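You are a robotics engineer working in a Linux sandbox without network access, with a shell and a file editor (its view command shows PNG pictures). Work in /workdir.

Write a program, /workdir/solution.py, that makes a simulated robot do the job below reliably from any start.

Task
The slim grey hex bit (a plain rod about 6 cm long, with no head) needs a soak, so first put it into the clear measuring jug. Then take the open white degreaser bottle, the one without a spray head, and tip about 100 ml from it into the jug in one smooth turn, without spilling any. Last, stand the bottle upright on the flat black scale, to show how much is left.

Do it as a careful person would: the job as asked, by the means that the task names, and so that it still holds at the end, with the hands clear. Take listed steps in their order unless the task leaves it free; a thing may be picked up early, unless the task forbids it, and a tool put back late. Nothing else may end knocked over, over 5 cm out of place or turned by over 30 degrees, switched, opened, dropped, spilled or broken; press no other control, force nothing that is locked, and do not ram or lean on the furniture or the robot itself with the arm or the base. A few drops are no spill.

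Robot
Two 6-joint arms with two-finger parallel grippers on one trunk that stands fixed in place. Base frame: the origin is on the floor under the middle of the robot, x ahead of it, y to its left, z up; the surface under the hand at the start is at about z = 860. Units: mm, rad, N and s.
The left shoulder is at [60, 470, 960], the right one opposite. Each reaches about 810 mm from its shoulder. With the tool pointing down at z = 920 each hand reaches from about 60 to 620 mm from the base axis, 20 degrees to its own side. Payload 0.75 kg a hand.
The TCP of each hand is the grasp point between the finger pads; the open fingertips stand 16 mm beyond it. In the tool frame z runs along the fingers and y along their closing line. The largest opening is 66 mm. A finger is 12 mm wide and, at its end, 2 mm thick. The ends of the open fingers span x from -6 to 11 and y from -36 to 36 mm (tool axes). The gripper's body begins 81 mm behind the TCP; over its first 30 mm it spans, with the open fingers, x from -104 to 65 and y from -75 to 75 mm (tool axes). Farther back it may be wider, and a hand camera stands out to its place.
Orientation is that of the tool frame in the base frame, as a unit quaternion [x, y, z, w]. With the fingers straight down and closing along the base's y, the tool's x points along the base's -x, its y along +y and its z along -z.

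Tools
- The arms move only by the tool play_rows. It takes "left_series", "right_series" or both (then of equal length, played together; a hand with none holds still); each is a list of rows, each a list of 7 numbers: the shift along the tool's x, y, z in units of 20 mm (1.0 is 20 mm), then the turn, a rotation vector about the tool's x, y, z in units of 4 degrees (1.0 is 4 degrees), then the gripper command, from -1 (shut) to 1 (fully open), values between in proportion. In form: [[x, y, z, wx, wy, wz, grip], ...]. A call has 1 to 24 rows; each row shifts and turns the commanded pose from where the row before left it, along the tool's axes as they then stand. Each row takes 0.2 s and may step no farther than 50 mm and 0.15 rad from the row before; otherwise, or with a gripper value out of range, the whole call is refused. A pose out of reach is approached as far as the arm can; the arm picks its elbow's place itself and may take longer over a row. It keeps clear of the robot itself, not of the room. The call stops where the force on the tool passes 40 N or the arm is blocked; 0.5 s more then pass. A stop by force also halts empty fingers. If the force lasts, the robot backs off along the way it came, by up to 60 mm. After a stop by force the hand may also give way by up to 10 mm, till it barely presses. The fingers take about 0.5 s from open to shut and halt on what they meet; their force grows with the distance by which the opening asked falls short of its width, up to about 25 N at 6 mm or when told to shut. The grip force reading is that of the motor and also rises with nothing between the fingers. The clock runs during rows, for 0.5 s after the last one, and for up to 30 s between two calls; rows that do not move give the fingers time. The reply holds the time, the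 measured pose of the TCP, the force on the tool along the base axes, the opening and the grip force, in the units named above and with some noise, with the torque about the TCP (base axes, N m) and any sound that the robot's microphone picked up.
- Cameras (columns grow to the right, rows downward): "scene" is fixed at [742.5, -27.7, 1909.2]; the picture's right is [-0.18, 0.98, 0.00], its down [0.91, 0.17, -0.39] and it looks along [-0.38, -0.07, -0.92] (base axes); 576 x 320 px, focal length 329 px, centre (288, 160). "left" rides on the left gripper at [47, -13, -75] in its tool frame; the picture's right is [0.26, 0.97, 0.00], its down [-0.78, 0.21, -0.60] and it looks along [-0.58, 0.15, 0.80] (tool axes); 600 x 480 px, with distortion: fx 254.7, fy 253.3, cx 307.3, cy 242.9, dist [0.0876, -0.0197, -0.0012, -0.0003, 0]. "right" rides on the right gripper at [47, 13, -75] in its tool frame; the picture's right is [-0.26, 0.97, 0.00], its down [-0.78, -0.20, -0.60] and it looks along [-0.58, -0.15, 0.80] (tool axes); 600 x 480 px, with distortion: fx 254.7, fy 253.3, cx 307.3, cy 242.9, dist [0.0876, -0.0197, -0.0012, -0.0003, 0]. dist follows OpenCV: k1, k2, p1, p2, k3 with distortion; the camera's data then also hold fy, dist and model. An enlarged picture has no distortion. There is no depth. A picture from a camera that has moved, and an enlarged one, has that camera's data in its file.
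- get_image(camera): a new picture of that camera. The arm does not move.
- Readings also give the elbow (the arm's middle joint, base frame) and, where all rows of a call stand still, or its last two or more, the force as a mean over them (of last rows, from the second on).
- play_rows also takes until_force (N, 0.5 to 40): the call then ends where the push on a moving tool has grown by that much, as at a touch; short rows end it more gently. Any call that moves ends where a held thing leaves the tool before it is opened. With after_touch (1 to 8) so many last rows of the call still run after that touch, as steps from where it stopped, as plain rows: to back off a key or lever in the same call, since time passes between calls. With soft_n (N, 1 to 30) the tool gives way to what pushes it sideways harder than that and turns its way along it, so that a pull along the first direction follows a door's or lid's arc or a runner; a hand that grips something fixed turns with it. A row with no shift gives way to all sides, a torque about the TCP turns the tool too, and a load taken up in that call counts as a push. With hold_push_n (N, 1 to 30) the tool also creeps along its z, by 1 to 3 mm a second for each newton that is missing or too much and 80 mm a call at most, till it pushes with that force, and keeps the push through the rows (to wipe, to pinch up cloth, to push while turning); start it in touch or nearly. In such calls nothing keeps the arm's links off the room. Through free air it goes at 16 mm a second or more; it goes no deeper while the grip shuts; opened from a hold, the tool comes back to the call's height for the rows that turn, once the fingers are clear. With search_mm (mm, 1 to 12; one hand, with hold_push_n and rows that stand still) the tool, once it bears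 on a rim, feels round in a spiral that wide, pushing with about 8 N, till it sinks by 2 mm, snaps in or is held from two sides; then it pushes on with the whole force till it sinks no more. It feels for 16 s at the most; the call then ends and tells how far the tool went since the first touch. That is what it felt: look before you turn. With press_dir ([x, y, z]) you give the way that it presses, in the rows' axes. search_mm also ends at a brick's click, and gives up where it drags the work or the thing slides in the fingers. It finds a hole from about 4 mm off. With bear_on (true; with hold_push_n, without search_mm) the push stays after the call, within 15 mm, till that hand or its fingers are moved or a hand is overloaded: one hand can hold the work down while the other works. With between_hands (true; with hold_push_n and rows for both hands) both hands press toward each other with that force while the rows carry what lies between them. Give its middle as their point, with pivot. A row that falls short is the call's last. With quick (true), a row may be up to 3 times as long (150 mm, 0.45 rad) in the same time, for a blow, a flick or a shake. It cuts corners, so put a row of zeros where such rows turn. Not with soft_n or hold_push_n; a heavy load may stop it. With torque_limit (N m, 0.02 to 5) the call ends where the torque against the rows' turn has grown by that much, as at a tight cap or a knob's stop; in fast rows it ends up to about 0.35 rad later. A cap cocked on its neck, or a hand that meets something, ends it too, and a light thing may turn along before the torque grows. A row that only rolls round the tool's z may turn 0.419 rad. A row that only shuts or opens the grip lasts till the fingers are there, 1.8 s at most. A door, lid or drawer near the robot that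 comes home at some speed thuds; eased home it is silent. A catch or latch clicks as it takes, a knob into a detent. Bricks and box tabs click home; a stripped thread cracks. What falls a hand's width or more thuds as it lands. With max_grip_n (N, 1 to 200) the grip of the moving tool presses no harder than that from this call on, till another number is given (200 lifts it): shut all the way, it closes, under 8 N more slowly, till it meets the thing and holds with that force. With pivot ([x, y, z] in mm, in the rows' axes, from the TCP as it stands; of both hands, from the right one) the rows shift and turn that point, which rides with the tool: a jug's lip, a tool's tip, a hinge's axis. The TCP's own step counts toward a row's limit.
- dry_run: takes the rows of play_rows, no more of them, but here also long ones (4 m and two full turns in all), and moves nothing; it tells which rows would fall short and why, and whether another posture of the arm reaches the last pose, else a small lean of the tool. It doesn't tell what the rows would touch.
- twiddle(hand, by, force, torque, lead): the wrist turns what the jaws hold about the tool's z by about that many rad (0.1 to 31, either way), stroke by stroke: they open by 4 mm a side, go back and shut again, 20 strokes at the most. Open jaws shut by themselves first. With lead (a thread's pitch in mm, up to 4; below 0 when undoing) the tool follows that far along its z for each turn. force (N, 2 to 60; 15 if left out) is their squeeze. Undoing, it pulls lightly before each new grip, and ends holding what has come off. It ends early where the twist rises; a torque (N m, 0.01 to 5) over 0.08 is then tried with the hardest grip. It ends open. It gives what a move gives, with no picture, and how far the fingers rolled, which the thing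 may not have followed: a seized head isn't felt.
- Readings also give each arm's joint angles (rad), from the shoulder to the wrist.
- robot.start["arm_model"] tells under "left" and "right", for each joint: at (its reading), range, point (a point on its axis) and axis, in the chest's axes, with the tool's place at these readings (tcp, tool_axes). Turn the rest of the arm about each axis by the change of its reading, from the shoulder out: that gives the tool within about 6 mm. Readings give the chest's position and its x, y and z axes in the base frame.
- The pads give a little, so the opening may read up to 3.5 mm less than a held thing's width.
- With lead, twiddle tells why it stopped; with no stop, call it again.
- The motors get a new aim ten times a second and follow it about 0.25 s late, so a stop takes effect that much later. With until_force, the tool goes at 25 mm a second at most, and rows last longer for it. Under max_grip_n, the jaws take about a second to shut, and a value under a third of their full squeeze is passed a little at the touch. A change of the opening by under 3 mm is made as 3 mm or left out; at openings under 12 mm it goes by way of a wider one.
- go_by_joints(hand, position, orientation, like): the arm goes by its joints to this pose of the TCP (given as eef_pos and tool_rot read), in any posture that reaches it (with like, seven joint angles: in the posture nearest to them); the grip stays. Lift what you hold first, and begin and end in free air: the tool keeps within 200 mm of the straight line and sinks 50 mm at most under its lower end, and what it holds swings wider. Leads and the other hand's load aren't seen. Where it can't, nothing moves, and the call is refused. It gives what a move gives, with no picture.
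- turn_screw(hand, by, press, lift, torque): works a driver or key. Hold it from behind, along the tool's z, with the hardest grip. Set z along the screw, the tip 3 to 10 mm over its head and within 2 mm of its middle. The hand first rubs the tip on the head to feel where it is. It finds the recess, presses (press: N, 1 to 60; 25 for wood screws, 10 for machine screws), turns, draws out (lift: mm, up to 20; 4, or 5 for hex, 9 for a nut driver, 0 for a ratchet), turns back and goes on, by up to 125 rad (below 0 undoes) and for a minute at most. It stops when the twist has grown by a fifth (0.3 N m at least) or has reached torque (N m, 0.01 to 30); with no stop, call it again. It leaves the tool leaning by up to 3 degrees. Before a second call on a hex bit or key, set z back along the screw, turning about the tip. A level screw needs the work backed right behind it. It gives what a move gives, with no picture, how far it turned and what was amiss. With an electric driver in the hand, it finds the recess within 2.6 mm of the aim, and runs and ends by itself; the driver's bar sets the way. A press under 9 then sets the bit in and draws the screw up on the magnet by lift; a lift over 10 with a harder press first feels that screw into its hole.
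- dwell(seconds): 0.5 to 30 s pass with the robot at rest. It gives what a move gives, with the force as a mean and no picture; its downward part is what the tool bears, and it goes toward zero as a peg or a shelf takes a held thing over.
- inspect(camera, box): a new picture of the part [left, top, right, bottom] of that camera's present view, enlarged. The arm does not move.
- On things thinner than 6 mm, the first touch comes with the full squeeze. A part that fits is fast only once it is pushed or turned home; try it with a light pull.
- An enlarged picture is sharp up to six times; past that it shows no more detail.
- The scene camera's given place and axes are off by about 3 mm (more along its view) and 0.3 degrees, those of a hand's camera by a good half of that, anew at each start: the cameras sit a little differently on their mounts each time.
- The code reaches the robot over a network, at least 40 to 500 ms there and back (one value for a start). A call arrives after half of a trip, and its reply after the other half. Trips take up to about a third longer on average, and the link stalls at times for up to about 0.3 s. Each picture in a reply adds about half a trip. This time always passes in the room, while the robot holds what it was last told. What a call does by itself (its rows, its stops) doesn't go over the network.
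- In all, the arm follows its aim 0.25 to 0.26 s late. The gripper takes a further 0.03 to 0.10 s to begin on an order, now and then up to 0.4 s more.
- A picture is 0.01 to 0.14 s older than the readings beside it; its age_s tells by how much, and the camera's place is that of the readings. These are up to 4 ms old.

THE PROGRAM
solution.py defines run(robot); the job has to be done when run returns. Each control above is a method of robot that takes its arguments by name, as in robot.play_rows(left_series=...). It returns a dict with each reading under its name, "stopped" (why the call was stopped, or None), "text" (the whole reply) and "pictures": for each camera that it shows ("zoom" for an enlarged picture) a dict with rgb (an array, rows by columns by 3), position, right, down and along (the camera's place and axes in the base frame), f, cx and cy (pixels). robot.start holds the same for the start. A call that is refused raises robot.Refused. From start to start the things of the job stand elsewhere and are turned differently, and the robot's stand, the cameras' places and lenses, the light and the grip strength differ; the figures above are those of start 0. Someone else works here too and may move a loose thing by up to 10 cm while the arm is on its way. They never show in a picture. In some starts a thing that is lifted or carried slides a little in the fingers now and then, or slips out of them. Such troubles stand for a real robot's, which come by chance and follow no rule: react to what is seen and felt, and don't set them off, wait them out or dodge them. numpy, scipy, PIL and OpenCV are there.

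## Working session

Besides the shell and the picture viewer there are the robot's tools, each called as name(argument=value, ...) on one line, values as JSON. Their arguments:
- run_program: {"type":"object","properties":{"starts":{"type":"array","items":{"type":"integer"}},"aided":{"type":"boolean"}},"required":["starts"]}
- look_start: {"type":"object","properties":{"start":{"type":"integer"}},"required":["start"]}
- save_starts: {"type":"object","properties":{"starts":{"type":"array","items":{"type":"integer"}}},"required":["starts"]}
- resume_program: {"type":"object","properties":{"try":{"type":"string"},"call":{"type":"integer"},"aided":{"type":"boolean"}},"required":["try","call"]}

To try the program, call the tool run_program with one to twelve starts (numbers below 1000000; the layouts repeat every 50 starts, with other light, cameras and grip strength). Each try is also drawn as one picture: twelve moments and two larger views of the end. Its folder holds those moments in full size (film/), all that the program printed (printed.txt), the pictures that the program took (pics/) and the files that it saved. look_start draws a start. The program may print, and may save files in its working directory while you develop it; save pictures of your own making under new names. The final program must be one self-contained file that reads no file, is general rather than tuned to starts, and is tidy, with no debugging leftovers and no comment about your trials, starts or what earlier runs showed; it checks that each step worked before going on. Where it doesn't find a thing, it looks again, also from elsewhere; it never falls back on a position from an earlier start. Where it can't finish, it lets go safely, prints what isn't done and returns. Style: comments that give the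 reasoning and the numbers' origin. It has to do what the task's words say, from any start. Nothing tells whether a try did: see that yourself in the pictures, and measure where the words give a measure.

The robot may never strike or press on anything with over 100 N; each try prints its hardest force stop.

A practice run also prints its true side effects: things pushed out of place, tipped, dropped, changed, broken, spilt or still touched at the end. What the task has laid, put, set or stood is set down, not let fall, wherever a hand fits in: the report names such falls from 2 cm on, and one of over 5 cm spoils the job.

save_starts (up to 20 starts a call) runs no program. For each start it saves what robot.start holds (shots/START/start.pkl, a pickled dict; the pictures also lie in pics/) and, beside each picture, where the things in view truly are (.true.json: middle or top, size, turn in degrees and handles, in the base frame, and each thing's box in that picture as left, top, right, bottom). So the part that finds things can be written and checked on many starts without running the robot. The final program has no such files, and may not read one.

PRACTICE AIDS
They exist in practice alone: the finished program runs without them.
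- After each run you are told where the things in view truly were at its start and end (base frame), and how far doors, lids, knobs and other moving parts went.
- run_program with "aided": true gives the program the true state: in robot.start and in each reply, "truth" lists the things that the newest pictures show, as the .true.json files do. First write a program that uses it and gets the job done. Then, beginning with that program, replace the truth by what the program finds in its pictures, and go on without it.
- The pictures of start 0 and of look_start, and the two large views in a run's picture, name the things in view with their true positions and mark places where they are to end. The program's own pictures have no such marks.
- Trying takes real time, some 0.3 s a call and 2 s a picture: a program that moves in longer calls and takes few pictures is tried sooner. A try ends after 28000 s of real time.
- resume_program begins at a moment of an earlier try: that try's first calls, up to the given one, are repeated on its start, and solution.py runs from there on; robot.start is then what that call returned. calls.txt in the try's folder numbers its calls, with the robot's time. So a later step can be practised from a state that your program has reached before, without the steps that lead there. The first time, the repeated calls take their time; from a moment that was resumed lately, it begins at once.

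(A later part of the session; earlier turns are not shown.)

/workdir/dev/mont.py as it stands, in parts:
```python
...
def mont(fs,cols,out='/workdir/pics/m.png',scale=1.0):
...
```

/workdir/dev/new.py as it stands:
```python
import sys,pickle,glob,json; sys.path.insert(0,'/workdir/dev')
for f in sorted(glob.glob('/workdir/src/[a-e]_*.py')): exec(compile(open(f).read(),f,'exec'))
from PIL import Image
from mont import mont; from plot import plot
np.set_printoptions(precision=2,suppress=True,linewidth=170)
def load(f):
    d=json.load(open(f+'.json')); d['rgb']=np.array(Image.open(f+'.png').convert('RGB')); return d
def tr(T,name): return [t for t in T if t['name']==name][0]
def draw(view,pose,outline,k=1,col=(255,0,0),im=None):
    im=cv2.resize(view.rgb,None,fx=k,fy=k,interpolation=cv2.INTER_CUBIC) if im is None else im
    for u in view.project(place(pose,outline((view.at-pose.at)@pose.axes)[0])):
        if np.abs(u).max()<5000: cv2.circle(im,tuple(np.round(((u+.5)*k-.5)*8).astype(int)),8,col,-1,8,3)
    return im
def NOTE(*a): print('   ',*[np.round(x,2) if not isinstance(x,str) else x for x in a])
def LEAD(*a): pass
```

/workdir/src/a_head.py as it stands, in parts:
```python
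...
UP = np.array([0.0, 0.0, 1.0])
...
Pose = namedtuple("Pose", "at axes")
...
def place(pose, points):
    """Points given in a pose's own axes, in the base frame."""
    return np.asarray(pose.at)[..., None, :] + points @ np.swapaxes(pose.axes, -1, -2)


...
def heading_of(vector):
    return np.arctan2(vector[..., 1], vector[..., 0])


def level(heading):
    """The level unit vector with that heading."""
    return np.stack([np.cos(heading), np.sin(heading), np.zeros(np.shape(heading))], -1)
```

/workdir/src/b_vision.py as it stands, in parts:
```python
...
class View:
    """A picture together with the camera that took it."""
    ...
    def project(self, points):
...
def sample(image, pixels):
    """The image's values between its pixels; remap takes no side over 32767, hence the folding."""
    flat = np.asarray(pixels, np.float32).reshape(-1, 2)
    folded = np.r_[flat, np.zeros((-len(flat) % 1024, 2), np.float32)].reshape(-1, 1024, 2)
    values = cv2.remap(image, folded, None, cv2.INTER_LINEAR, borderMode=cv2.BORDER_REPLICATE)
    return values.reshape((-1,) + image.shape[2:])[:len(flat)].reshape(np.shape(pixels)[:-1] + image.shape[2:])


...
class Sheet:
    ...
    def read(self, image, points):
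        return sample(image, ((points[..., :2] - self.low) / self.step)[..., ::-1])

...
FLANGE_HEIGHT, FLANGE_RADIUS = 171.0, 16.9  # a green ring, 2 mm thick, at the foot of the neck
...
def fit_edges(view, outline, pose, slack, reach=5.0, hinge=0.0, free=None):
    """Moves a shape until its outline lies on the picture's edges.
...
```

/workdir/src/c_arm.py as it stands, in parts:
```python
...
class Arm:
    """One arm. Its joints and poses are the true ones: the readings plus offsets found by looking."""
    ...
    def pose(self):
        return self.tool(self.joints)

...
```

```bash
cd /workdir && ls runs/014_start8 runs/014_start8/pics | head -80; cat runs/014_start8/log.txt | cut -c1-200
```

```text
runs/014_start8:
calls.txt
fill.pkl
film
film.png
log.txt
pics
printed.txt
solution.py

runs/014_start8/pics:
000_left.json
000_left.png
000_right.json
000_right.png
000_scene.json
000_scene.png
001_scene.json
001_scene.png
002_zoom.json
002_zoom.png
003_zoom.json
003_zoom.png
004_zoom.json
004_zoom.png
005_zoom.json
005_zoom.png
006_zoom.json
006_zoom.png
007_zoom.json
007_zoom.png
010_left.json
010_left.png
013_left.json
013_left.png
014_zoom.json
014_zoom.png
015_zoom.json
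015_zoom.png
030_left.json
030_left.png
031_zoom.json
031_zoom.png
039_left.json
039_left.png
040_zoom.json
040_zoom.png
041_zoom.json
041_zoom.png
045_right.json
045_right.png
048_right.json
048_right.png
050_right.json
050_right.png
051_zoom.json
051_zoom.png
054_right.json
054_right.png
057_right.json
057_right.png
058_zoom.json
058_zoom.png
062_right.json
062_right.png
065_right.json
065_right.png
066_zoom.json
066_zoom.png
070_right.json
070_right.png
072_right.json
072_right.png
073_zoom.json
073_zoom.png
077_right.json
077_right.png
078_zoom.json
078_zoom.png
084_right.json
bit [303 -47] [0.83 0.62 0.45]
jug [330.4   92.98 860.  ] 1.06 0.76
bottle [ 308.31 -184.43  860.  ] [0.95 0.34 0.38]
scale [563.93  52.02 860.  ] 0.93 0.5
bit grip left 33.39 [ 0.47 -0.   -0.88] [-0.88  0.   -0.47]
   lead left t 11.4 [-1  1 -1  0 -1  0] [ 6.  1.  8. -0. -6.  0.] [  3. -42.  -2.  -7. -11.  -5.   6.  -2.   7.   5.   1.   5.]
look left [-7.11 -7.77 -3.59] [ 1.07 -2.21  5.64]
mount [-0.76  1.52  0.41] 0.99
   lead left t 17.0 [-1  1  1  1 -1 -1] [  0.  -5.  -6. -13.  10.   9.] [  3. -44.  -2. -13.  -1.   4.   6.  -8.   1.  -8.   6.   9.]
look left [ 3.94  1.96 -0.06] [ 0.01 -0.02  0.01]
bottle [ 308.38 -184.57  860.  ] [0.88 0.29 0.2 ]
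jug [330.45  92.74 860.  ] 1.02 0.77
bit [304. -46.] [0.83 0.2  0.13]
   lead left t 21.1 [-1 -1 -1 -1  1  0] [ -5.  -0. -14.   3.  -0.   0.] [ -2. -45. -16. -10.  -2.   4.   4.  -8.   1.  -6.   5.   9.]
   lead left t 22.1 [-1  0 -1  1  0  0] [-2.  0. -1.  2. -0. -0.] [ -4. -45. -17. -10.  -2.   4.   2.  -8.   0.  -4.   5.   9.]
line left [ 0.83  1.41 -0.07] [0.22 0.13 0.2 ] 1
   lead left t 24.3 [ 1  1  1  1 -1  0] [ 3.  5.  0. -3. -3.  0.] [ -3. -42. -17. -12.  -5.   4.   5.  -3.   1.  -8.   4.   9.]
   lead left t 25.5 [ 1  1  0 -1 -1  1] [-0. -8. -0. -1. -4. -1.] [ -3. -46. -17. -13.  -8.   3.   5. -10.   1.  -8.   4.   8.]
   lead left t 26.2 [ 0 -1  0 -1 -1 -1] [-0.  1. -0.  5.  6. -5.] [ -3. -46. -17.  -8.  -3.  -2.   5. -10.   1.  -5.   7.   8.]
line left [ 0.59 -0.32 -0.48] [-0.18  0.25 -0.19] 2
   lead left t 28.1 [ 0  1  1  1 -1 -1] [-0.  6.  5.  0. -3.  2.] [ -3. -43. -14.  -8.  -6.  -0.   5.  -4.   6.  -5.   5.   9.]
line left [ 1.48 -0.6   4.99] [-0.52 -0.15  0.32] 0
bit gap 9.7 [ 1.74 -0.46  2.54] [-1.1  4.3  4.8]
   lead left t 30.7 [ 0 -1 -1 -1  1  1] [-0. -4. -0. -2. -4. -6.] [ -3. -46. -14. -10.  -8.  -3.   5.  -6.   6.  -6.   1.   3.]
line left [ 1.47  1.7  -1.99] [ 0.61 -0.03 -0.11] 0
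   lead left t 32.9 [-1 -1 -1 -1  1 -1] [ 2. -6. 10. -1. -5.  3.] [ -1. -52.  -4. -12. -10.  -0.   6.  -9.  10.  -7.  -4.   4.]
line left [-0.56 -1.43 -0.1 ] [-0.04 -0.09  0.14] 0
   lead left t 37.9 [ 1  1  1 -1  1  1] [  1.  11. -14.   1.   8.  -4.] [ -0. -52. -12. -11.  -6.  -2.   7.   2.  -4.  -7.   5.   0.]
look left [-1.01 -1.92 -0.16] [-0.01  0.19 -0.  ]
bottle [ 308.37 -184.52  860.  ] [0.88 0.2  0.27]
jug [329.95  93.88 860.  ] 0.72 0.47
   lead left t 40.0 [ 1  1 -1  1  1  0] [ 2.  2. -8. -4.  1.  0.] [  1. -51. -19. -13.  -6.  -2.   9.   5.  -4. -11.   6.   0.]
line left [-0.67  1.06 -1.15] [ 0.34 -0.06  0.12] 0
   lead left t 43.2 [ 0  1  1  0 -1  0] [-0.  1.  1. -0.  5.  0.] [  1. -51. -19. -13.  -1.  -2.   9.   5.  -3. -11.   8.   0.]
line left [ 1.75 -0.1   0.47] [-0.27 -0.22  0.28] 0
   lead left t 47.5 [ 0  1 -1  0  1  0] [-0. -5.  4.  0. -6. -0.] [  1. -51. -15. -13.  -4.  -2.   9.   0.  -1. -11.   2.   0.]
line left [ 0.49  0.41 -1.01] [ 0.28  0.27 -0.01] 0
look left [ 0.39 -0.67  0.24] [0.08 0.09 0.02]
bit [326.4  101.98] [0.84 0.14 0.08]
bit [395.4   59.98] [0.14 0.12 0.1 ]
   lead left t 55.4 [ 1 -1  1  0  1  0] [-18.  43.   2.   0.  -1.  -0.] [ -8. -31. -14. -13.  -4.  -2.  -9.  10.   1. -11.   1.   0.]
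   lead right t 58.7 [ 1  1 -1  0 -1  0] [-10.   6.   6.   0.  -4.  -0.] [ -8. -39.  -4.  -7.  -9.  -5.  -7.   3.   6.   5.   2.   5.]
look right [-3.    1.07 -1.15] [ 0.73 -0.45  0.9 ]
mount [-0.76  1.27  0.87] 0.99
vp 0 120 29
   lead right t 62.5 [-1  1 -1  1  1  1] [-4.  1.  1.  9.  1. -8.] [-11. -38.  -3.  -2.  -8.  -9.  -8.   5.   6.  14.   3.  -3.]
look right [0.86 1.03 0.26] [0.18 0.17 0.03]
   lead right t 64.5 [-1 -1  1  1 -1 -1] [ 0. -5. 10. -1. -2.  2.] [-11. -43.  -3.  -3. -10.  -7.  -8.   5.  16.  13.   3.  -2.]
line right [1.04 1.21 0.51] [ 0.18 -0.06  0.13] 0
look right [ 0.   -0.   -0.01] [ 0. -0.  0.]
vp 22 110 19
   lead right t 68.2 [ 1 -1  1 -1 -1  1] [  5.  14. -19.   6.   9.   2.] [ -9. -29. -13.   3.  -1.  -6.  -3.  12.  -3.  16.   8.   0.]
look right [-0.57  1.74 -0.81] [-0.31 -0.13 -0.06]
   lead right t 69.9 [ 0  1 -1  1  1 -1] [ 0. -4. -1. -7. -2. -1.] [ -9. -31. -14.  -0.  -2.  -7.  -3.   8.  -3.   9.   6.  -0.]
   lead right t 70.7 [ 0 -1  0 -1 -1 -1] [-0.  3.  0.  7. -0.  1.] [ -9. -29. -14.   6.  -3.  -6.  -3.   9.  -3.  12.   6.   0.]
line right [ 0.69 -0.74  1.72] [-0.08 -0.45  0.07] 1
look right [ 0.89 -0.01  0.1 ] [ 0.    0.16 -0.  ]
vp -22 110 25
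   lead right t 79.2 [ 1  1  1  0 -1 -1] [-3. -5.  7.  0.  1. -0.] [-10. -29. -10.   6.  -1.  -6.  -7.   4.   4.  12.   6.   0.]
look right [ 1.9  -1.57  0.1 ] [0.3  0.38 0.04]
   lead right t 80.6 [ 1 -1  1 -1  0  1] [ 5. -1. -3. -1. -0.  1.] [-10. -30. -11.   5.  -1.  -6.  -1.   4.   1.  12.   6.   1.]
   lead right t 81.4 [ 1 -1 -1  0 -1  0] [ 1.  5. -5.  0.  1. -0.] [-10. -25. -16.   5.  -0.  -6.  -0.   6.   1.  12.   7.   1.]
line right [-0.04 -1.54  0.42] [-0.01 -0.14 -0.14] 1
look right [-0.12  0.1  -0.04] [-0.02 -0.02  0.  ]
vp 40 130 17
   lead right t 89.0 [-1  1  1  1  1  1] [  5. -10.  18.  -2. -13.  -6.] [ -5. -30. -16.   5.  -7.  -9.   2.  -4.  20.  10.  -7.  -5.]
look right [-2.82  0.36  1.09] [-0.   -0.52 -0.  ]
   lead right t 90.9 [-1 -1  1  1 -1 -1] [-2. -2.  1.  3. -7. -4.] [ -6. -32. -15.   5. -13. -13.   2.  -4.  21.  13. -10.  -7.]
line right [-0.67 -0.49 -0.35] [-0.47  0.17 -0.1 ] 0
look right [ 1.08  0.43 -0.41] [-0.11  0.2   0.01]
   lead right t 98.5 [-1 -1  1  1 -1  1] [ -6.  21. -13.  -8.  17.   3.] [-12. -12. -22.   0.   4. -11.  -0.   6.   8.   4.  -1.  -4.]
look right [-2.19 -0.82  0.31] [-0.18 -0.36 -0.35]
jug [330.35  92.69 860.  ] 1.04 0.78
bottle [ 308.2 -184.8  860. ] [0.85 0.27 0.33]
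   lead right t 101.8 [ 1  1 -1  1 -1 -1] [ 4.  8. 14.  4. -2. 10.] [-10.  -8.  -8.   2.   2.  -1.   4.  14.  15.   8.  -2.   1.]
   lead right t 102.8 [ 1  1  1  1 -1  1] [ 1. -6. -7.  2. -3.  4.] [-10. -11. -12.   2.  -1.   1.   4.   8.   8.  10.  -2.   6.]
   lead right t 103.6 [ 0 -1 -1  1 -1  1] [-0. -6.  1. -9.  5. -1.] [-10. -17. -11.  -2.   5.  -0.   4.   8.   8.   1.   0.   4.]
line right [ 1.4   0.69 -1.28] [ 0.05  0.52 -0.32] 2
look right [ 0.01 -1.98  0.03] [-0.01  0.   -0.  ]
bottle fit [-0.11 -1.72  0.17] [ 0.11 -0.2 ] 0.99
   lead right t 107.2 [ 1  1 -1  1 -1 -1] [-3.  8.  2.  7. -1. -2.] [-12. -13.  -9.   1.   4.  -2.   1.  16.  10.   8.   0.   3.]
   lead right t 108.0 [-1  1  1  1  0 -1] [ 7. -5. -5. -1.  0.  3.] [ -5. -15. -11.   0.   4.   0.   4.  11.   5.   6.   0.   4.]
   lead right t 108.8 [ 1 -1 -1 -1  1  1] [ 0. -3.  5.  3.  4. -1.] [ -5. -18.  -6.   3.   4.   0.   4.  11.   7.   8.   4.   4.]
   lead right t 109.6 [ 0 -1  1  1  1  0] [-0.  0.  2.  3.  2. -0.] [ -5. -18.  -5.   3.   4.   0.   4.  12.  10.  10.   6.   4.]
line right [-0.37  0.84  0.28] [-0.07  0.02  0.21] 3
look right [0.49 0.7  0.35] [-0.15  0.1   0.03]
bottle fit [ 0.51 -0.17  0.46] [ 0.17 -0.01] 0.99
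   lead right t 113.0 [ 1  1 -1  1 -1 -1] [ 1.  1. -1.  4. -1. -3.] [ -5. -18.  -6.   5.   3.  -3.   5.  12.   9.  15.   5.   2.]
line right [-0.74 -0.19 -0.53] [-0.09  0.12  0.15] 0
look right [0.29 0.3  0.12] [-0.05  0.08 -0.04]
bottle fit [0.35 0.56 0.14] [ 0.45 -0.38] 0.96
neck miss [0.81 0.3  1.33]
   lead right t 115.7 [ 1  0 -1  1  1 -1] [-3.  0.  0. -6.  3. -3.] [ -6. -18.  -6.   2.   3.  -5.   2.  12.   9.   9.   8.   1.]
line right [0.37 0.4  0.58] [ 0.16  0.22 -0.18] 0
neck miss [-0.37 -0.1  -0.18]
neck gap 27.3 33.1
   lead right t 120.9 [ 0 -1 -1 -1 -1  1] [ 0. -9. -2.  6. -1.  0.] [ -6. -27.  -8.   8.   2.  -5.   2.   8.   8.  12.   7.   1.]
line right [-0.11 -0.11 -4.2 ] [-0.42  0.46  0.17] 0
look right [-0.09  1.71 -0.12] [-0.01 -0.02 -0.  ]
look right [-0.16  0.02 -0.16] [-0.   -0.03 -0.01]
bottle fit [-0.39  0.15 -0.82] [0.21 0.18] 0.96
   lead right t 124.7 [-1 -1 -1 -1 -1  1] [ 7.  8. -6.  6.  3. -1.] [  0. -18. -14.  14.   6.  -6.   5.  12.   5.  15.   9.   1.]
line right [-0.21 -2.41 -0.64] [-0.33 -0.19 -0.33] 0
   lead right t 131.7 [ 1  1 -1 -1 -1  1] [ -3. -25.  20.   6.  -5. -11.] [ -1. -28.   6.  20.   0. -11.   2.  -8.  15.  18.   6. -11.]
look right NOT LOCATED
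look right NOT LOCATED
bottle fit [-0.18  0.44 -0.14] [ 1.06 -1.65] 0.99
jug [330.62  92.77 860.  ] 1.03 0.77
scale [526.22  61.79 860.  ] 0.24 0.16
```

View /workdir/runs/014_start8/film.png

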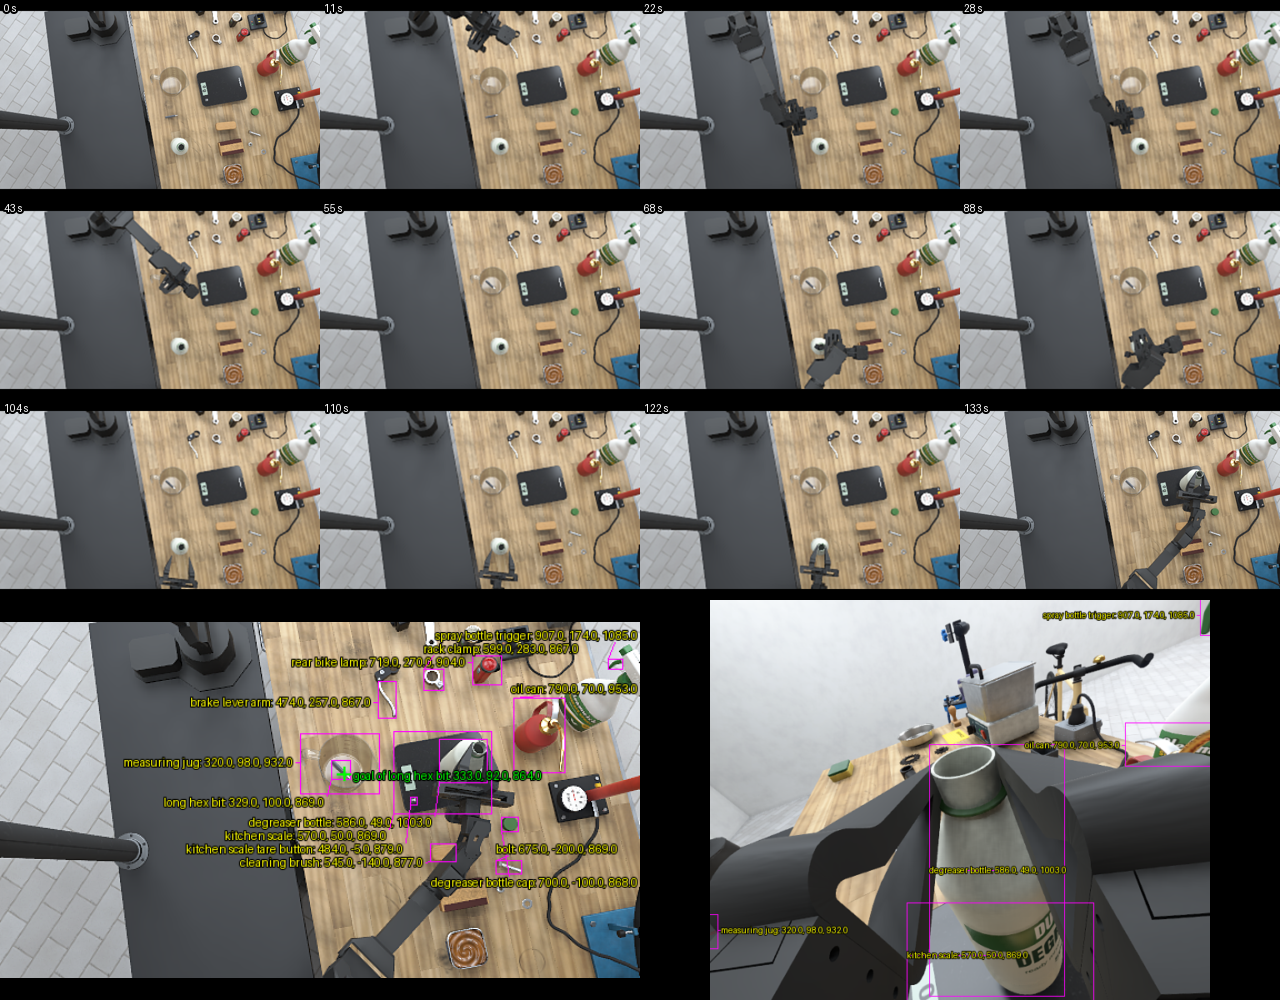

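```bash
cd /workdir && ls runs/014_start8/pics | tail -20; cat dev/mont.py; python3 dev/mont.py 4 0.6 runs/014_start8/pics/{050_right,057_right,065_right,072_right,051_zoom,058_zoom,066_zoom,073_zoom}.png
```

```text
096_right.json
096_right.png
097_zoom.json
097_zoom.png
104_right.json
104_right.png
105_right.json
105_right.png
106_zoom.json
106_zoom.png
112_right.json
112_right.png
113_right.json
113_right.png
114_zoom.json
114_zoom.png
115_zoom.json
115_zoom.png
116_zoom.json
116_zoom.png
import sys,glob
from PIL import Image, ImageDraw
def mont(fs,cols,out='/workdir/pics/m.png',scale=1.0):
    ims=[Image.open(f).convert('RGB') if isinstance(f,str) else Image.fromarray(f) for f in fs]
    w=max(i.width for i in ims); h=max(i.height for i in ims)
    W=Image.new('RGB',(w*cols,h*((len(ims)+cols-1)//cols)))
    for i,im in enumerate(ims):
        if isinstance(fs[i],str): ImageDraw.Draw(im).text((3,3),fs[i].split('/')[-1][:-4],fill=(255,0,255))
        W.paste(im,(w*(i%cols),h*(i//cols)))
    if scale!=1: W=W.resize((int(W.width*scale),int(W.height*scale)),Image.LANCZOS)
    W.save(out)
if __name__=='__main__':
    mont(sys.argv[3:],int(sys.argv[1]),scale=float(sys.argv[2]))
```

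View /workdir/pics/m.png

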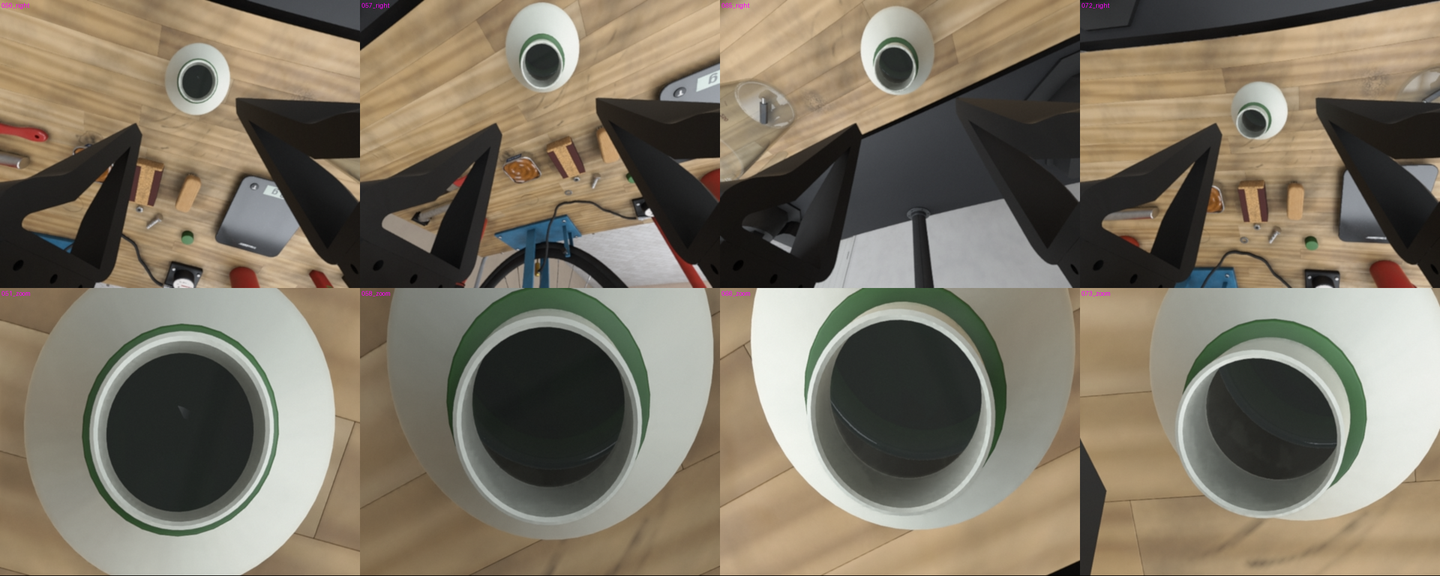

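```bash
cd /workdir && cat > /tmp/f1.py <<'E'
exec(open('/workdir/dev/new.py').read())
D=pickle.load(open('runs/014_start8/fill.pkl','rb'))
def mk(d):
    v=View.__new__(View); v.__dict__.update(d); return v
B=Pose(*D['bottle']); ims=[]; un=[]
for w,z in D['views']:
    w,z=mk(w),mk(z)
    b=B
    for p,reach in((w,6),(z,2.5)):
        b,sh=fit_edges(p,bottle_outline,b,(5,5,5,0.02,0.02,0),reach,hinge=FLANGE_HEIGHT)
    print(b.at-B.at,np.degrees(b.axes[:2,2]),sh,(z.at-b.at)@b.axes)
    im=np.clip((z.rgb.astype(float)-15)*5,0,255).astype(np.uint8); ims.append(im)
    eye=(z.at-b.at)@b.axes
    h0=heading_of(-eye)
    ang=h0+np.linspace(-1.2,1.2,300); hs=np.arange(160,0,-0.34)
    P=34*level(ang)[None]+hs[:,None,None]*UP
    un.append(sample(im,z.project(place(b,P))))
mont(ims+[cv2.resize(u,(600,480)) for u in un],4,scale=0.6)
E
python3 /tmp/f1.py
```

```text
[ 0.63  0.12 -1.61] [-0.02 -0.03] 1.0 [  0.78  -1.62 311.68]
[ 0.64  1.01 -2.11] [ 0.07 -0.03] 0.98385954 [-18.09  10.57 303.38]
[ 0.69  0.03 -1.65] [ 0.07 -0.02] 0.9727721 [ 16.15 -14.54 302.1 ]
[ 0.03  0.29 -1.16] [ 0.14 -0.08] 0.991129 [-30.46  24.49 317.41]
```

View /workdir/pics/m.png

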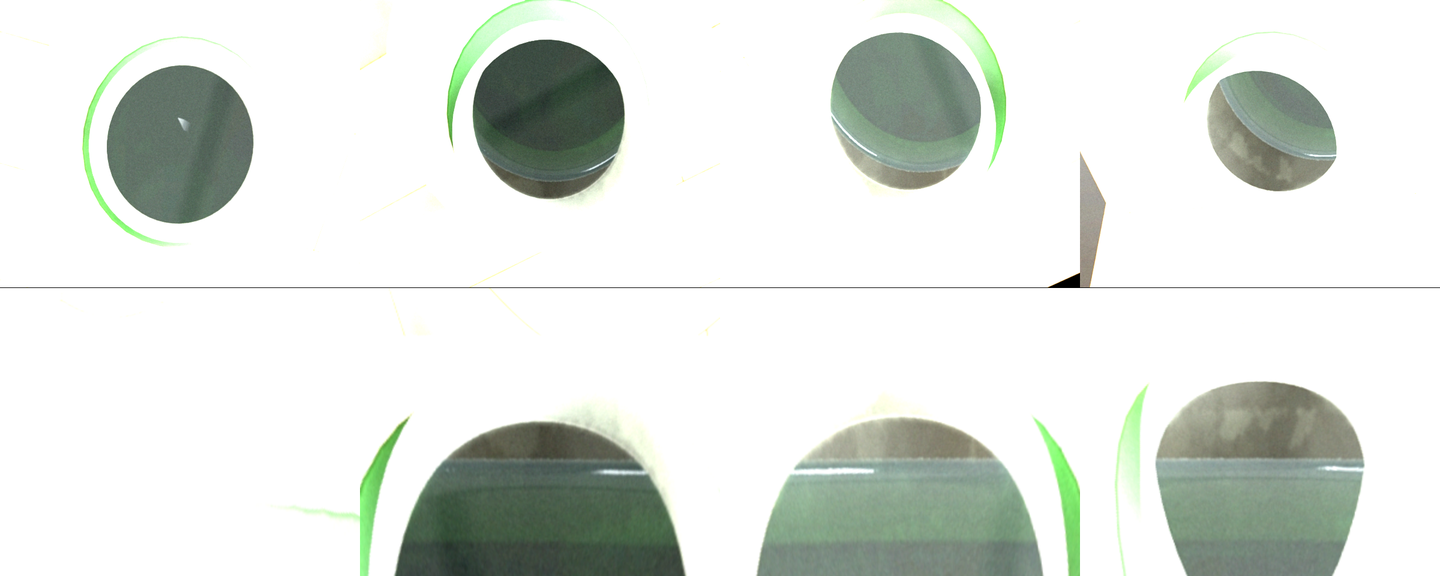

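```bash
cd /workdir && ls runs; for d in runs/0{09,10,11,12}*; do echo $d $(ls $d/pics | wc -l); done
```

```text
002_start1
003_start1
004_start1
005_start1
006_start1
007_start1
007_start5
008_start1
009_start1
010_start8
011_start8
012_start8
013_start19
013_start4
013_start50
013_start52
013_start57
013_start8
014_start0
014_start8
runs/009_start1 64
runs/010_start8 36
runs/011_start8 6
runs/012_start8 24
```

```bash
cd /workdir && for d in runs/00{5,6,7,8,9}_start1; do echo $d $(ls $d/pics | grep png | tr '\n' ' '); done; cat runs/009_start1/printed.txt | cut -c1-200 | head -50
```

```text
runs/005_start1 000_left.png 000_right.png 000_scene.png 004_right.png 005_zoom.png 007_right.png 008_zoom.png 011_right.png 012_zoom.png 014_right.png 015_zoom.png 017_right.png 019_zoom.png 021_right.png 022_zoom.png 028_right.png 029_zoom.png 032_right.png 033_zoom.png 034_scene.png 035_zoom.png
runs/006_start1 000_left.png 000_right.png 000_scene.png 003_right.png 004_zoom.png 007_right.png 008_zoom.png 011_right.png 012_zoom.png 014_right.png 015_zoom.png 018_right.png 019_zoom.png 022_right.png 024_zoom.png 026_right.png 027_zoom.png 030_right.png 031_zoom.png 033_right.png 034_zoom.png 035_scene.png 036_zoom.png
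runs/007_start1 000_left.png 000_right.png 000_scene.png
runs/008_start1 000_left.png 000_right.png 000_scene.png 002_right.png 003_zoom.png 006_right.png 007_zoom.png 010_right.png 011_zoom.png 020_right.png 022_right.png 027_right.png 028_scene.png 033_scene.png 035_scene.png 036_zoom.png 040_zoom.png 041_right.png
runs/009_start1 000_left.png 000_right.png 000_scene.png 004_right.png 005_zoom.png 008_right.png 009_zoom.png 015_right.png 018_right.png 023_scene.png 033_left.png 035_right.png 036_zoom.png 038_left.png 040_left.png 043_left.png 045_left.png 047_left.png 049_left.png 051_right.png 052_zoom.png 054_left.png 056_left.png 059_left.png 061_left.png 062_right.png 063_zoom.png 065_left.png 073_left.png 074_zoom.png 075_zoom.png 083_zoom.png
go [ 0.08  0.09  2.43 -1.6   1.61 -0.62]
t 2.7 left cmd [ 337.64  293.15 1020.36] err [-1.84 -0.95  0.14] rerr [ 0.38 -0.45 -0.75] F [2.8, 0.4, 5.9] None M [-0.25, -0.07, -0.31] gap 66.1 0.1 q [-0.08, 0.087, 0.0, 2.426, 1.595, 1.611, 0.62] [
go [ 1.28 -0.22  2.5  -2.12  1.03 -0.7 ]
t 6.1 right cmd [ 303.37 -169.99 1069.  ] err [ 1.23 -1.41 -0.3 ] rerr [ 0.14  0.45 -0.8 ] F [0.5, 1.5, 4.3] None M [0.22, -0.22, -0.37] gap 66.1 0.1 q [1.276, -0.213, 0.0, 2.496, -2.107, 1.03, -0.703
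neck [ 398.04 -146.41 1036.53] [ 0.2 -1.1] 0.77978617
t 10.3 line [ 357.73 -166.41 1036.28] err [ 0.47 -1.09 -0.58] [ 0.3   0.22 -0.21] n 2 lag [ -3.   1. -15.  -1.   7.   1.] F [-4.0, -9.8, 3.4] M [-0.21, 0.33, 0.27] gap 66.1
neck [ 398.29 -144.47 1039.4 ] [-0.21 -1.62] 0.85017025
t 14.0 line [ 375.89 -155.57 1039.  ] err [-0.99  0.37  0.1 ] [0.05 0.18 0.1 ] n 2 lag [  0.   4. -15. -11.  10.   4.] F [-2.9, -10.5, 3.9] M [-0.19, 0.38, 0.29] gap 66.1
t 16.5 line [ 392.91 -147.13 1039.3 ] err [ 1.49  2.13 -1.5 ] [-0.34  0.42  0.62] n 1 lag [  2. -19.   1.  -1.   7.   1.] F [1.8, 4.3, -4.3] M [0.2, -0.4, -0.16] gap 66.1
t 19.2 right cmd [ 393.1  -146.3  1047.46] err [ 1.    1.6  -8.66] rerr [-0.89  0.62  0.1 ] F [2.1, 3.1, -0.1] [1.38, 3.41, -0.12] M [0.08, -0.18, -0.08] gap 26.0 33.1 q [0.981, 0.059, 0.0, 2.334, -2.
([384.0, -130.0, 954.0], 0, [860.0, 1048.0])
t 23.8 line [ 394.1 -144.7 1078.8] err [ 1.4 -1.   1.9] [0.34 0.   0.04] n 2 lag [  3. -38. -13.  -0.   0.  -2.] F [2.8, 8.7, -9.6] M [0.24, -0.24, -0.34] gap 25.2
([390.0, -128.0, 997.0], 4, [900.0, 1094.0])
t 29.1 line [ 448.95   24.4  1074.8 ] err [-0.35  1.   -5.9 ] [-0.38  0.55  0.2 ] n 2 lag [  4. -53. -16.  -4.  11.   2.] F [2.9, 1.9, -9.3] M [-0.3, 0.41, 0.12] gap 25.2
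t 31.7 line [ 410.74   63.96 1074.8 ] err [ 0.56 -0.56 -8.1 ] [ 0.04  1.47 -0.07] n 0 lag [  6.  -9. -20.  -1.  13. -22.] F [-5.8, -14.0, -1.1] M [-0.13, 0.27, 0.23] gap 25.2
t 35.7 line [ 372.52  103.51 1074.8 ] err [-0.62  0.69 -7.4 ] [0.1  1.25 0.11] n 2 lag [  4. -53. -18. -11.  12. -27.] F [-0.2, 2.8, -10.3] M [0.24, 0.43, -0.03] gap 25.2
t 36.7 line [ 372.52  103.51 1074.8 ] err [-0.42  1.09 -6.2 ] [ 0.14  0.98 -0.03] n 0 lag [ -0. -55. -14. -18.   8. -21.] F [-1.7, 1.5, -11.2] M [0.41, 0.28, -0.21] gap 25.2
62 ([414.0, 69.0, 1029.0], 61, [943.0, 1114.0])
t 39.3 line [ 372.52  103.51 1074.8 ] err [-0.32  1.19 -3.4 ] [0.21 0.67 0.08] n 0 lag [ -3. -52. -13. -13.  10. -20.] F [-0.6, -0.3, -11.3] M [0.14, 0.19, 0.08] gap 25.2
65 ([416.0, 68.0, 1035.0], 65, [953.0, 1117.0])
t 41.1 line [ 372.52  103.51 1074.8 ] err [ 0.88 -0.11 -3.7 ] [0.32 0.74 0.02] n 0 lag [ -1. -50.  -6.  -8.  10. -27.] F [5.8, 19.4, -6.6] M [0.26, 0.32, -0.09] gap 25.2
68 ([419.0, 65.0, 1039.0], 68, [960.0, 1117.0])
t 42.6 line [ 372.52  103.51 1074.8 ] err [ 2.58 -1.51 -5.1 ] [ 0.42  1.31 -0.34] n 0 lag [  5. -50. -13.  -3.  11. -27.] F [3.9, 6.9, -9.0] M [0.1, 0.24, 0.21] gap 25.2
71 ([420.0, 62.0, 1041.0], 70, [965.0, 1117.0])
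t 44.3 line [ 372.52  103.51 1074.8 ] err [-0.72  0.49 -3.2 ] [ 0.33  0.93 -0.11] n 0 lag [  3. -49. -13. -18.   9. -17.] F [1.0, 0.7, -8.4] M [0.04, 0.54, 0.2] gap 25.2
74 ([418.0, 64.0, 1048.0], 73, [977.0, 1119.0])
t 45.8 line [ 372.52  103.51 1074.8 ] err [ 0.98 -0.21 -1.4 ] [ 0.61  0.87 -0.04] n 0 lag [ -1. -48. -13. -13.  12. -26.] F [2.0, 6.5, -7.9] M [0.06, 0.61, 0.21] gap 25.2
77 ([421.0, 62.0, 1053.0], 76, [986.0, 1121.0])
t 47.4 line [ 372.52  103.51 1074.8 ] err [ 0.68 -0.11 -0.4 ] [ 0.71  0.64 -0.07] n 0 lag [  2. -48. -12. -11.   7. -27.] F [3.8, 8.0, -7.9] M [0.26, 0.23, -0.03] gap 25.2
80 ([421.0, 62.0, 1059.0], 79, [996.0, 1122.0])
t 50.0 line [ 372.52  103.51 1074.8 ] err [0.68 0.09 0.5 ] [0.81 0.76 0.09] n 0 lag [  4. -47.  -9.  -6.   5. -30.] F [0.9, 3.1, -8.5] M [0.32, 0.09, -0.11] gap 25.2
83 ([422.0, 61.0, 1064.0], 82, [1005.0, 1123.0])
t 51.5 line [ 372.52  103.51 1074.8 ] err [-0.22 -0.41 -1.5 ] [ 0.92  1.16 -0.07] n 0 lag [  3. -47.  -5.   0.   4. -33.] F [7.2, 15.4, -7.1] M [0.3, 0.03, -0.15] gap 25.2
86 ([421.0, 60.0, 1066.0], 85, [1011.0, 1121.0])
t 53.0 line [ 372.52  103.51 1074.8 ] err [-0.42 -0.41 -1.4 ] [0.66 1.09 0.05] n 0 lag [  2. -46. -13. -11.   6. -28.] F [1.2, 1.0, -7.9] M [0.3, 0.36, -0.1] gap 25.2
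89 ([421.0, 60.0, 1071.0], 88, [1021.0, 1121.0])
t 54.6 line [ 372.52  103.51 1074.8 ] err [-0.52  0.19  1.8 ] [ 0.57  0.35 -0.01] n 0 lag [  1. -27. -12. -14.   5. -16.] F [-4.4, -10.9, -3.7] M [0.23, 0.41, -0.04] gap 25.2
92 ([421.0, 61.0, 1079.0], 92, [1030.0, 1128.0])
t 57.1 line [ 372.52  103.51 1074.8 ] err [-0.82  0.49  1.7 ] [0.64 0.24 0.27] n 0 lag [ -1. -12.  -3.  -1.   5. -27.] F [0.5, 2.0, 3.1] M [0.21, 0.26, -0.07] gap 25.2
95 ([421.0, 61.0, 1083.0], 95, [1029.0, 1137.0])
t 59.9 line [ 372.52  103.51 1074.8 ] err [ 0.68 -1.21 -1.8 ] [ 0.72  1.21 -0.23] n 0 lag [ -0. -11.  -6.  -5.   5. -12.] F [-0.6, -1.5, 1.8] M [0.07, 0.19, 0.03] gap 25.2
t 61.7 line [ 410.74   63.96 1074.8 ] err [ 0.66  0.54 -8.7 ] [-0.54  1.05  0.15] n 0 lag [ -1. -51.   0.  -8.   5.  -4.] F [7.6, 17.3, -6.8] M [0.39, -0.1, -0.29] gap 25.2
t 66.3 line [ 448.95   24.4  1074.8 ] err [ 0.35 -1.6  -2.1 ] [-0.14  0.39  0.02] n 2 lag [ -1. -27. -20.   9.  11. -13.] F [-4.2, -5.0, -3.7] M [-0.37, 0.36, 0.2] gap 25.2
t 72.8 line [ 628.1   15.3 1087.8] err [ 0.2  0.2 -8.6] [-0.5   0.71  0.1 ] n 2 lag [  1. -47.  -7. -11.   9.   6.] F [16.2, 12.1, -6.3] M [-0.15, 0.11, 0.44] gap 25.2
t 74.8 line [ 628.1   15.3 1055.8] err [-0.5 -1.2  3. ] [-0.05 -0.1  -0.16] n 0 lag [  1.   5.  -2. -18.   7.  16.] F [-2.7, -3.6, 6.5] M [-0.1, 0.4, 0.33] gap 25.2
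t 76.8 right cmd [ 627.61   14.82 1058.21] err [-0.31  0.38 -7.91] rerr [-0.37  0.59  0.26] F [1.7, 0.5, 4.7] [2.27, 0.81, 5.24] M [-0.06, 0.34, 0.34] gap 66.1 0.1 q [0.792, 0.836, 0.0, 0.969, -2.206,
```

```bash
cd /workdir && python3 dev/mont.py 4 0.6 runs/009_start1/pics/{033_left,054_left,056_left,059_left,061_left,065_left,073_left,074_zoom,075_zoom,063_zoom,062_right,083_zoom}.png
```

```text
(no output)
```

View /workdir/pics/m.png

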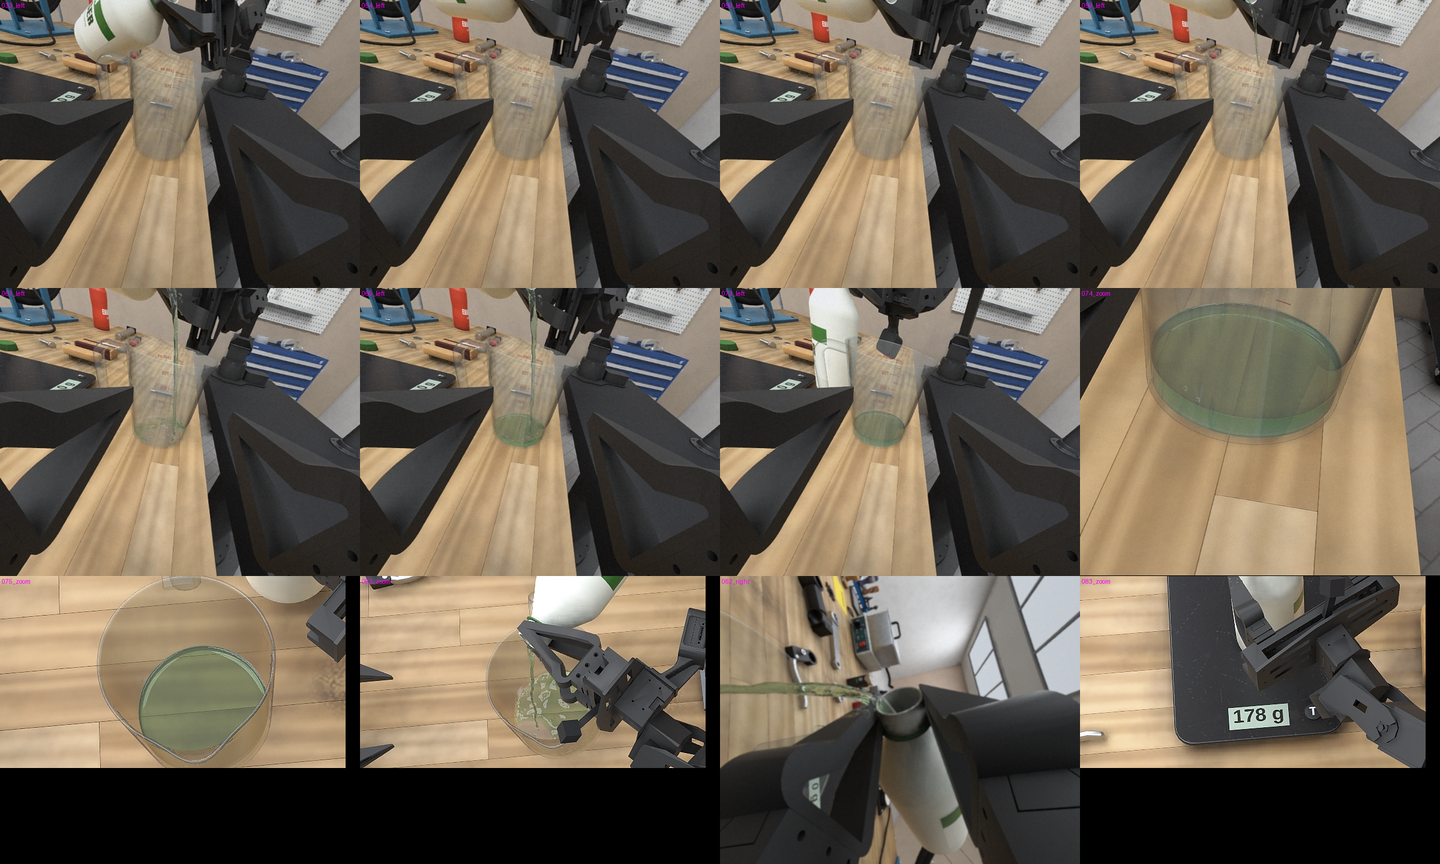

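```bash
cd /workdir && cat runs/014_start8/pics/073_zoom.json; echo; sed -n 1,40p runs/014_start8/calls.txt | cut -c1-160; grep -n "inspect\|get_image" -A1 runs/009_start1/calls.txt | cut -c1-120 | tail -30
```

```text
{"position": [282.4, -162.9, 1175.7], "right": [0.1013, 0.9904, -0.0944], "down": [0.9291, -0.0603, 0.365], "along": [0.3557, -0.1247, -0.9262], "f": 1360.6, "cx": 415.0, "cy": 435.1, "age_s": 0.1}
1 0.1 s get_image
2 0.2 s inspect
3 0.3 s inspect
4 0.5 s inspect
5 0.6 s inspect
6 0.7 s inspect
7 0.9 s inspect
8 11.4 s play_rows
9 11.5 s get_image
10 17.0 s play_rows
11 17.1 s get_image
12 17.5 s inspect
13 17.8 s inspect
14 20.1 s play_rows
15 21.1 s play_rows
16 22.1 s play_rows
17 24.3 s play_rows
18 25.5 s play_rows
19 26.2 s play_rows
20 28.1 s play_rows
21 29.7 s play_rows
22 30.7 s play_rows
23 32.9 s play_rows
24 37.9 s play_rows
25 38.0 s get_image
26 38.9 s inspect
27 40.0 s play_rows
28 43.2 s play_rows
29 44.9 s play_rows
30 47.5 s play_rows
31 49.2 s play_rows
32 49.4 s get_image
33 50.5 s inspect
34 50.6 s inspect
35 55.4 s play_rows
36 58.7 s play_rows
37 58.8 s get_image
38 62.5 s play_rows
39 62.6 s get_image
40 64.5 s play_rows
35-35 42.6 s play_rows
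36:36 43.0 s get_image
37-37 44.3 s play_rows
38:38 44.6 s get_image
39-39 45.8 s play_rows
40:40 46.1 s get_image
41-41 47.4 s play_rows
42:42 47.7 s get_image
43:43 48.2 s get_image
44:44 48.7 s inspect
45-45 50.0 s play_rows
46:46 50.3 s get_image
47-47 51.5 s play_rows
48:48 51.9 s get_image
49-49 53.0 s play_rows
50:50 53.4 s get_image
51-51 54.6 s play_rows
52:52 54.9 s get_image
53:53 55.4 s get_image
54:54 55.9 s inspect
55-55 57.1 s play_rows
56:56 57.5 s get_image
57-57 59.9 s play_rows
--
62:62 66.7 s get_image
63:63 67.2 s inspect
64:64 67.7 s inspect
65-65 70.5 s play_rows
--
70:70 77.1 s inspect
```

```bash
cd /workdir && cat dev/t.py; cat > /tmp/f2.py <<'E'
exec(open('/workdir/dev/new.py').read())
import os
for s in sorted(map(int,os.listdir('shots'))):
    st=pickle.load(open(f'shots/{s}/start.pkl','rb'))
    class R: start=st
    out=[]
    for side in('left','right'):
        a=Arm(R,side); out+= [a.joints, np.delete(st[side+'_joint angles'],2), a.pose.at.round()]
    print(s,out[0],out[2],out[3],out[5])
E
python3 /tmp/f2.py
```

```text
exec(open('dev/new.py').read())
class R: pass
for s in range(20):
    r=R(); r.start=pickle.load(open(f'shots/{s}/start.pkl','rb')); T=sum((json.load(open(f'shots/{s}/pics/000_{c}.true.json'))['things'] for c in('scene','left','right')),[])
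    bit=standing(*tr(T,'long hex bit')['centre'][:2]); jug=standing(*tr(T,'jug')['top'][:2],np.radians(tr(T,'jug')['yaw'])); bot=standing(*tr(T,'degreaser bottle')['centre'][:2]); pan=np.array(tr(T,'kitchen scale pan')['top']); scale=standing(pan[0]-18,pan[1])
    t0=time.time(); out=f'{s:2d} '
    for side in('left','right'):
        a=Arm(r,side); base=[far_side_obstacle(scale)]
        G=sorted(bit_grips(a,bit,base+[jug_obstacle(jug),bottle_obstacle(bot)]),key=lambda g:-g[0]); out+=f'| {side[0]} n{len(G):3d} '
        if G:
            m,g=G[0]; P=a.tool(g.path[-1]); w=way_into_jug(a,np.r_[finger_points(22),bit_points(g.held)],jug,base+[bottle_obstacle(bot)])
            out+='m%2.0f p%2.0f %s d%s '%(m,np.degrees(np.arcsin(-P.axes[2,2])),'top' if P.axes[2,0]>0 else 'bel',None if w is None else int(1005-a.tool(w[-1]).at[2]))
        for pitch in (0,.2):
          held=neck_hold(pitch)
          for sign in(1,-1):
            ob=base+[jug_obstacle(jug)]
            out+='%d%d%d '%(len(standing_paths(a,bot.at,sign,held,ob)),len(pours(a,sign,held,jug,ob)),len(standing_paths(a,pan,sign,held,ob)))
    print(out,'%.1fs'%(time.time()-t0))
0 [-1.04  0.22  0.73 -0.    2.19 -1.04] [ 247.  152. 1212.] [ 0.   -0.34  1.58 -0.    1.9   0.  ] [ 300. -470. 1158.]
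1 [-0.   -0.34  1.58  0.    1.9  -0.  ] [ 300.  470. 1159.] [-0.   -0.34  1.58  0.    1.9   0.  ] [ 301. -470. 1158.]
2 [-0.86  0.14  0.86  0.    2.16 -0.86] [ 290.  205. 1212.] [-0.   -0.34  1.58 -0.    1.9   0.  ] [ 301. -470. 1158.]
3 [-0.85  0.05  0.98  0.    2.13 -0.85] [ 276.  223. 1213.] [-0.   -0.34  1.59 -0.    1.9  -0.  ] [ 300. -470. 1158.]
4 [ 0.   -0.34  1.59  0.    1.9   0.  ] [ 300.  470. 1158.] [ 0.   -0.34  1.58 -0.    1.9   0.  ] [ 300. -470. 1158.]
5 [-0.   -0.34  1.59  0.    1.9  -0.  ] [ 301.  470. 1158.] [-0.   -0.34  1.59  0.    1.9   0.  ] [ 300. -470. 1158.]
6 [-0.86  0.12  0.89 -0.    2.15 -0.86] [ 286.  208. 1212.] [-0.   -0.34  1.58 -0.    1.9  -0.  ] [ 300. -471. 1158.]
7 [-0.   -0.34  1.58  0.    1.9  -0.  ] [ 301.  470. 1158.] [ 0.64 -0.04  1.08 -0.    2.11  0.64] [ 305. -286. 1213.]
8 [-0.   -0.34  1.59  0.    1.9  -0.  ] [ 301.  470. 1158.] [ 0.   -0.34  1.58 -0.    1.9   0.  ] [ 300. -470. 1159.]
9 [-0.   -0.34  1.58  0.    1.9  -0.  ] [ 301.  470. 1158.] [ 0.   -0.34  1.58 -0.    1.9   0.  ] [ 300. -470. 1158.]
10 [ 0.   -0.34  1.58 -0.    1.9   0.  ] [ 300.  470. 1158.] [-0.   -0.34  1.59 -0.    1.9  -0.  ] [ 301. -470. 1158.]
11 [ 0.   -0.34  1.59  0.    1.9   0.  ] [ 301.  470. 1158.] [-0.   -0.34  1.58  0.    1.9  -0.  ] [ 300. -470. 1159.]
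12 [ 0.   -0.34  1.58  0.    1.9   0.  ] [ 301.  470. 1158.] [-0.   -0.34  1.59  0.    1.9   0.01] [ 300. -470. 1158.]
13 [-0.85  0.02  1.01 -0.    2.12 -0.85] [ 271.  228. 1213.] [ 0.   -0.34  1.58 -0.    1.9   0.  ] [ 301. -470. 1159.]
14 [-0.   -0.34  1.59  0.    1.9  -0.  ] [ 300.  470. 1158.] [ 1.04  0.23  0.72 -0.    2.19  1.04] [ 248. -151. 1212.]
15 [-0.   -0.34  1.58  0.    1.9   0.  ] [ 300.  470. 1158.] [ 0.   -0.34  1.58 -0.    1.9  -0.  ] [ 300. -470. 1158.]
16 [ 0.   -0.34  1.59 -0.    1.9   0.  ] [ 301.  470. 1158.] [ 0.   -0.34  1.58 -0.    1.9  -0.  ] [ 300. -470. 1158.]
17 [-0.86  0.15  0.84  0.    2.16 -0.86] [ 291.  204. 1212.] [ 0.   -0.34  1.58  0.    1.9   0.  ] [ 301. -470. 1159.]
18 [ 0.   -0.34  1.59 -0.    1.9   0.  ] [ 300.  470. 1158.] [-0.   -0.34  1.58 -0.    1.9   0.  ] [ 301. -470. 1158.]
19 [-0.   -0.34  1.59  0.    1.9  -0.  ] [ 301.  470. 1158.] [ 0.   -0.34  1.58 -0.    1.9  -0.  ] [ 301. -470. 1158.]
```

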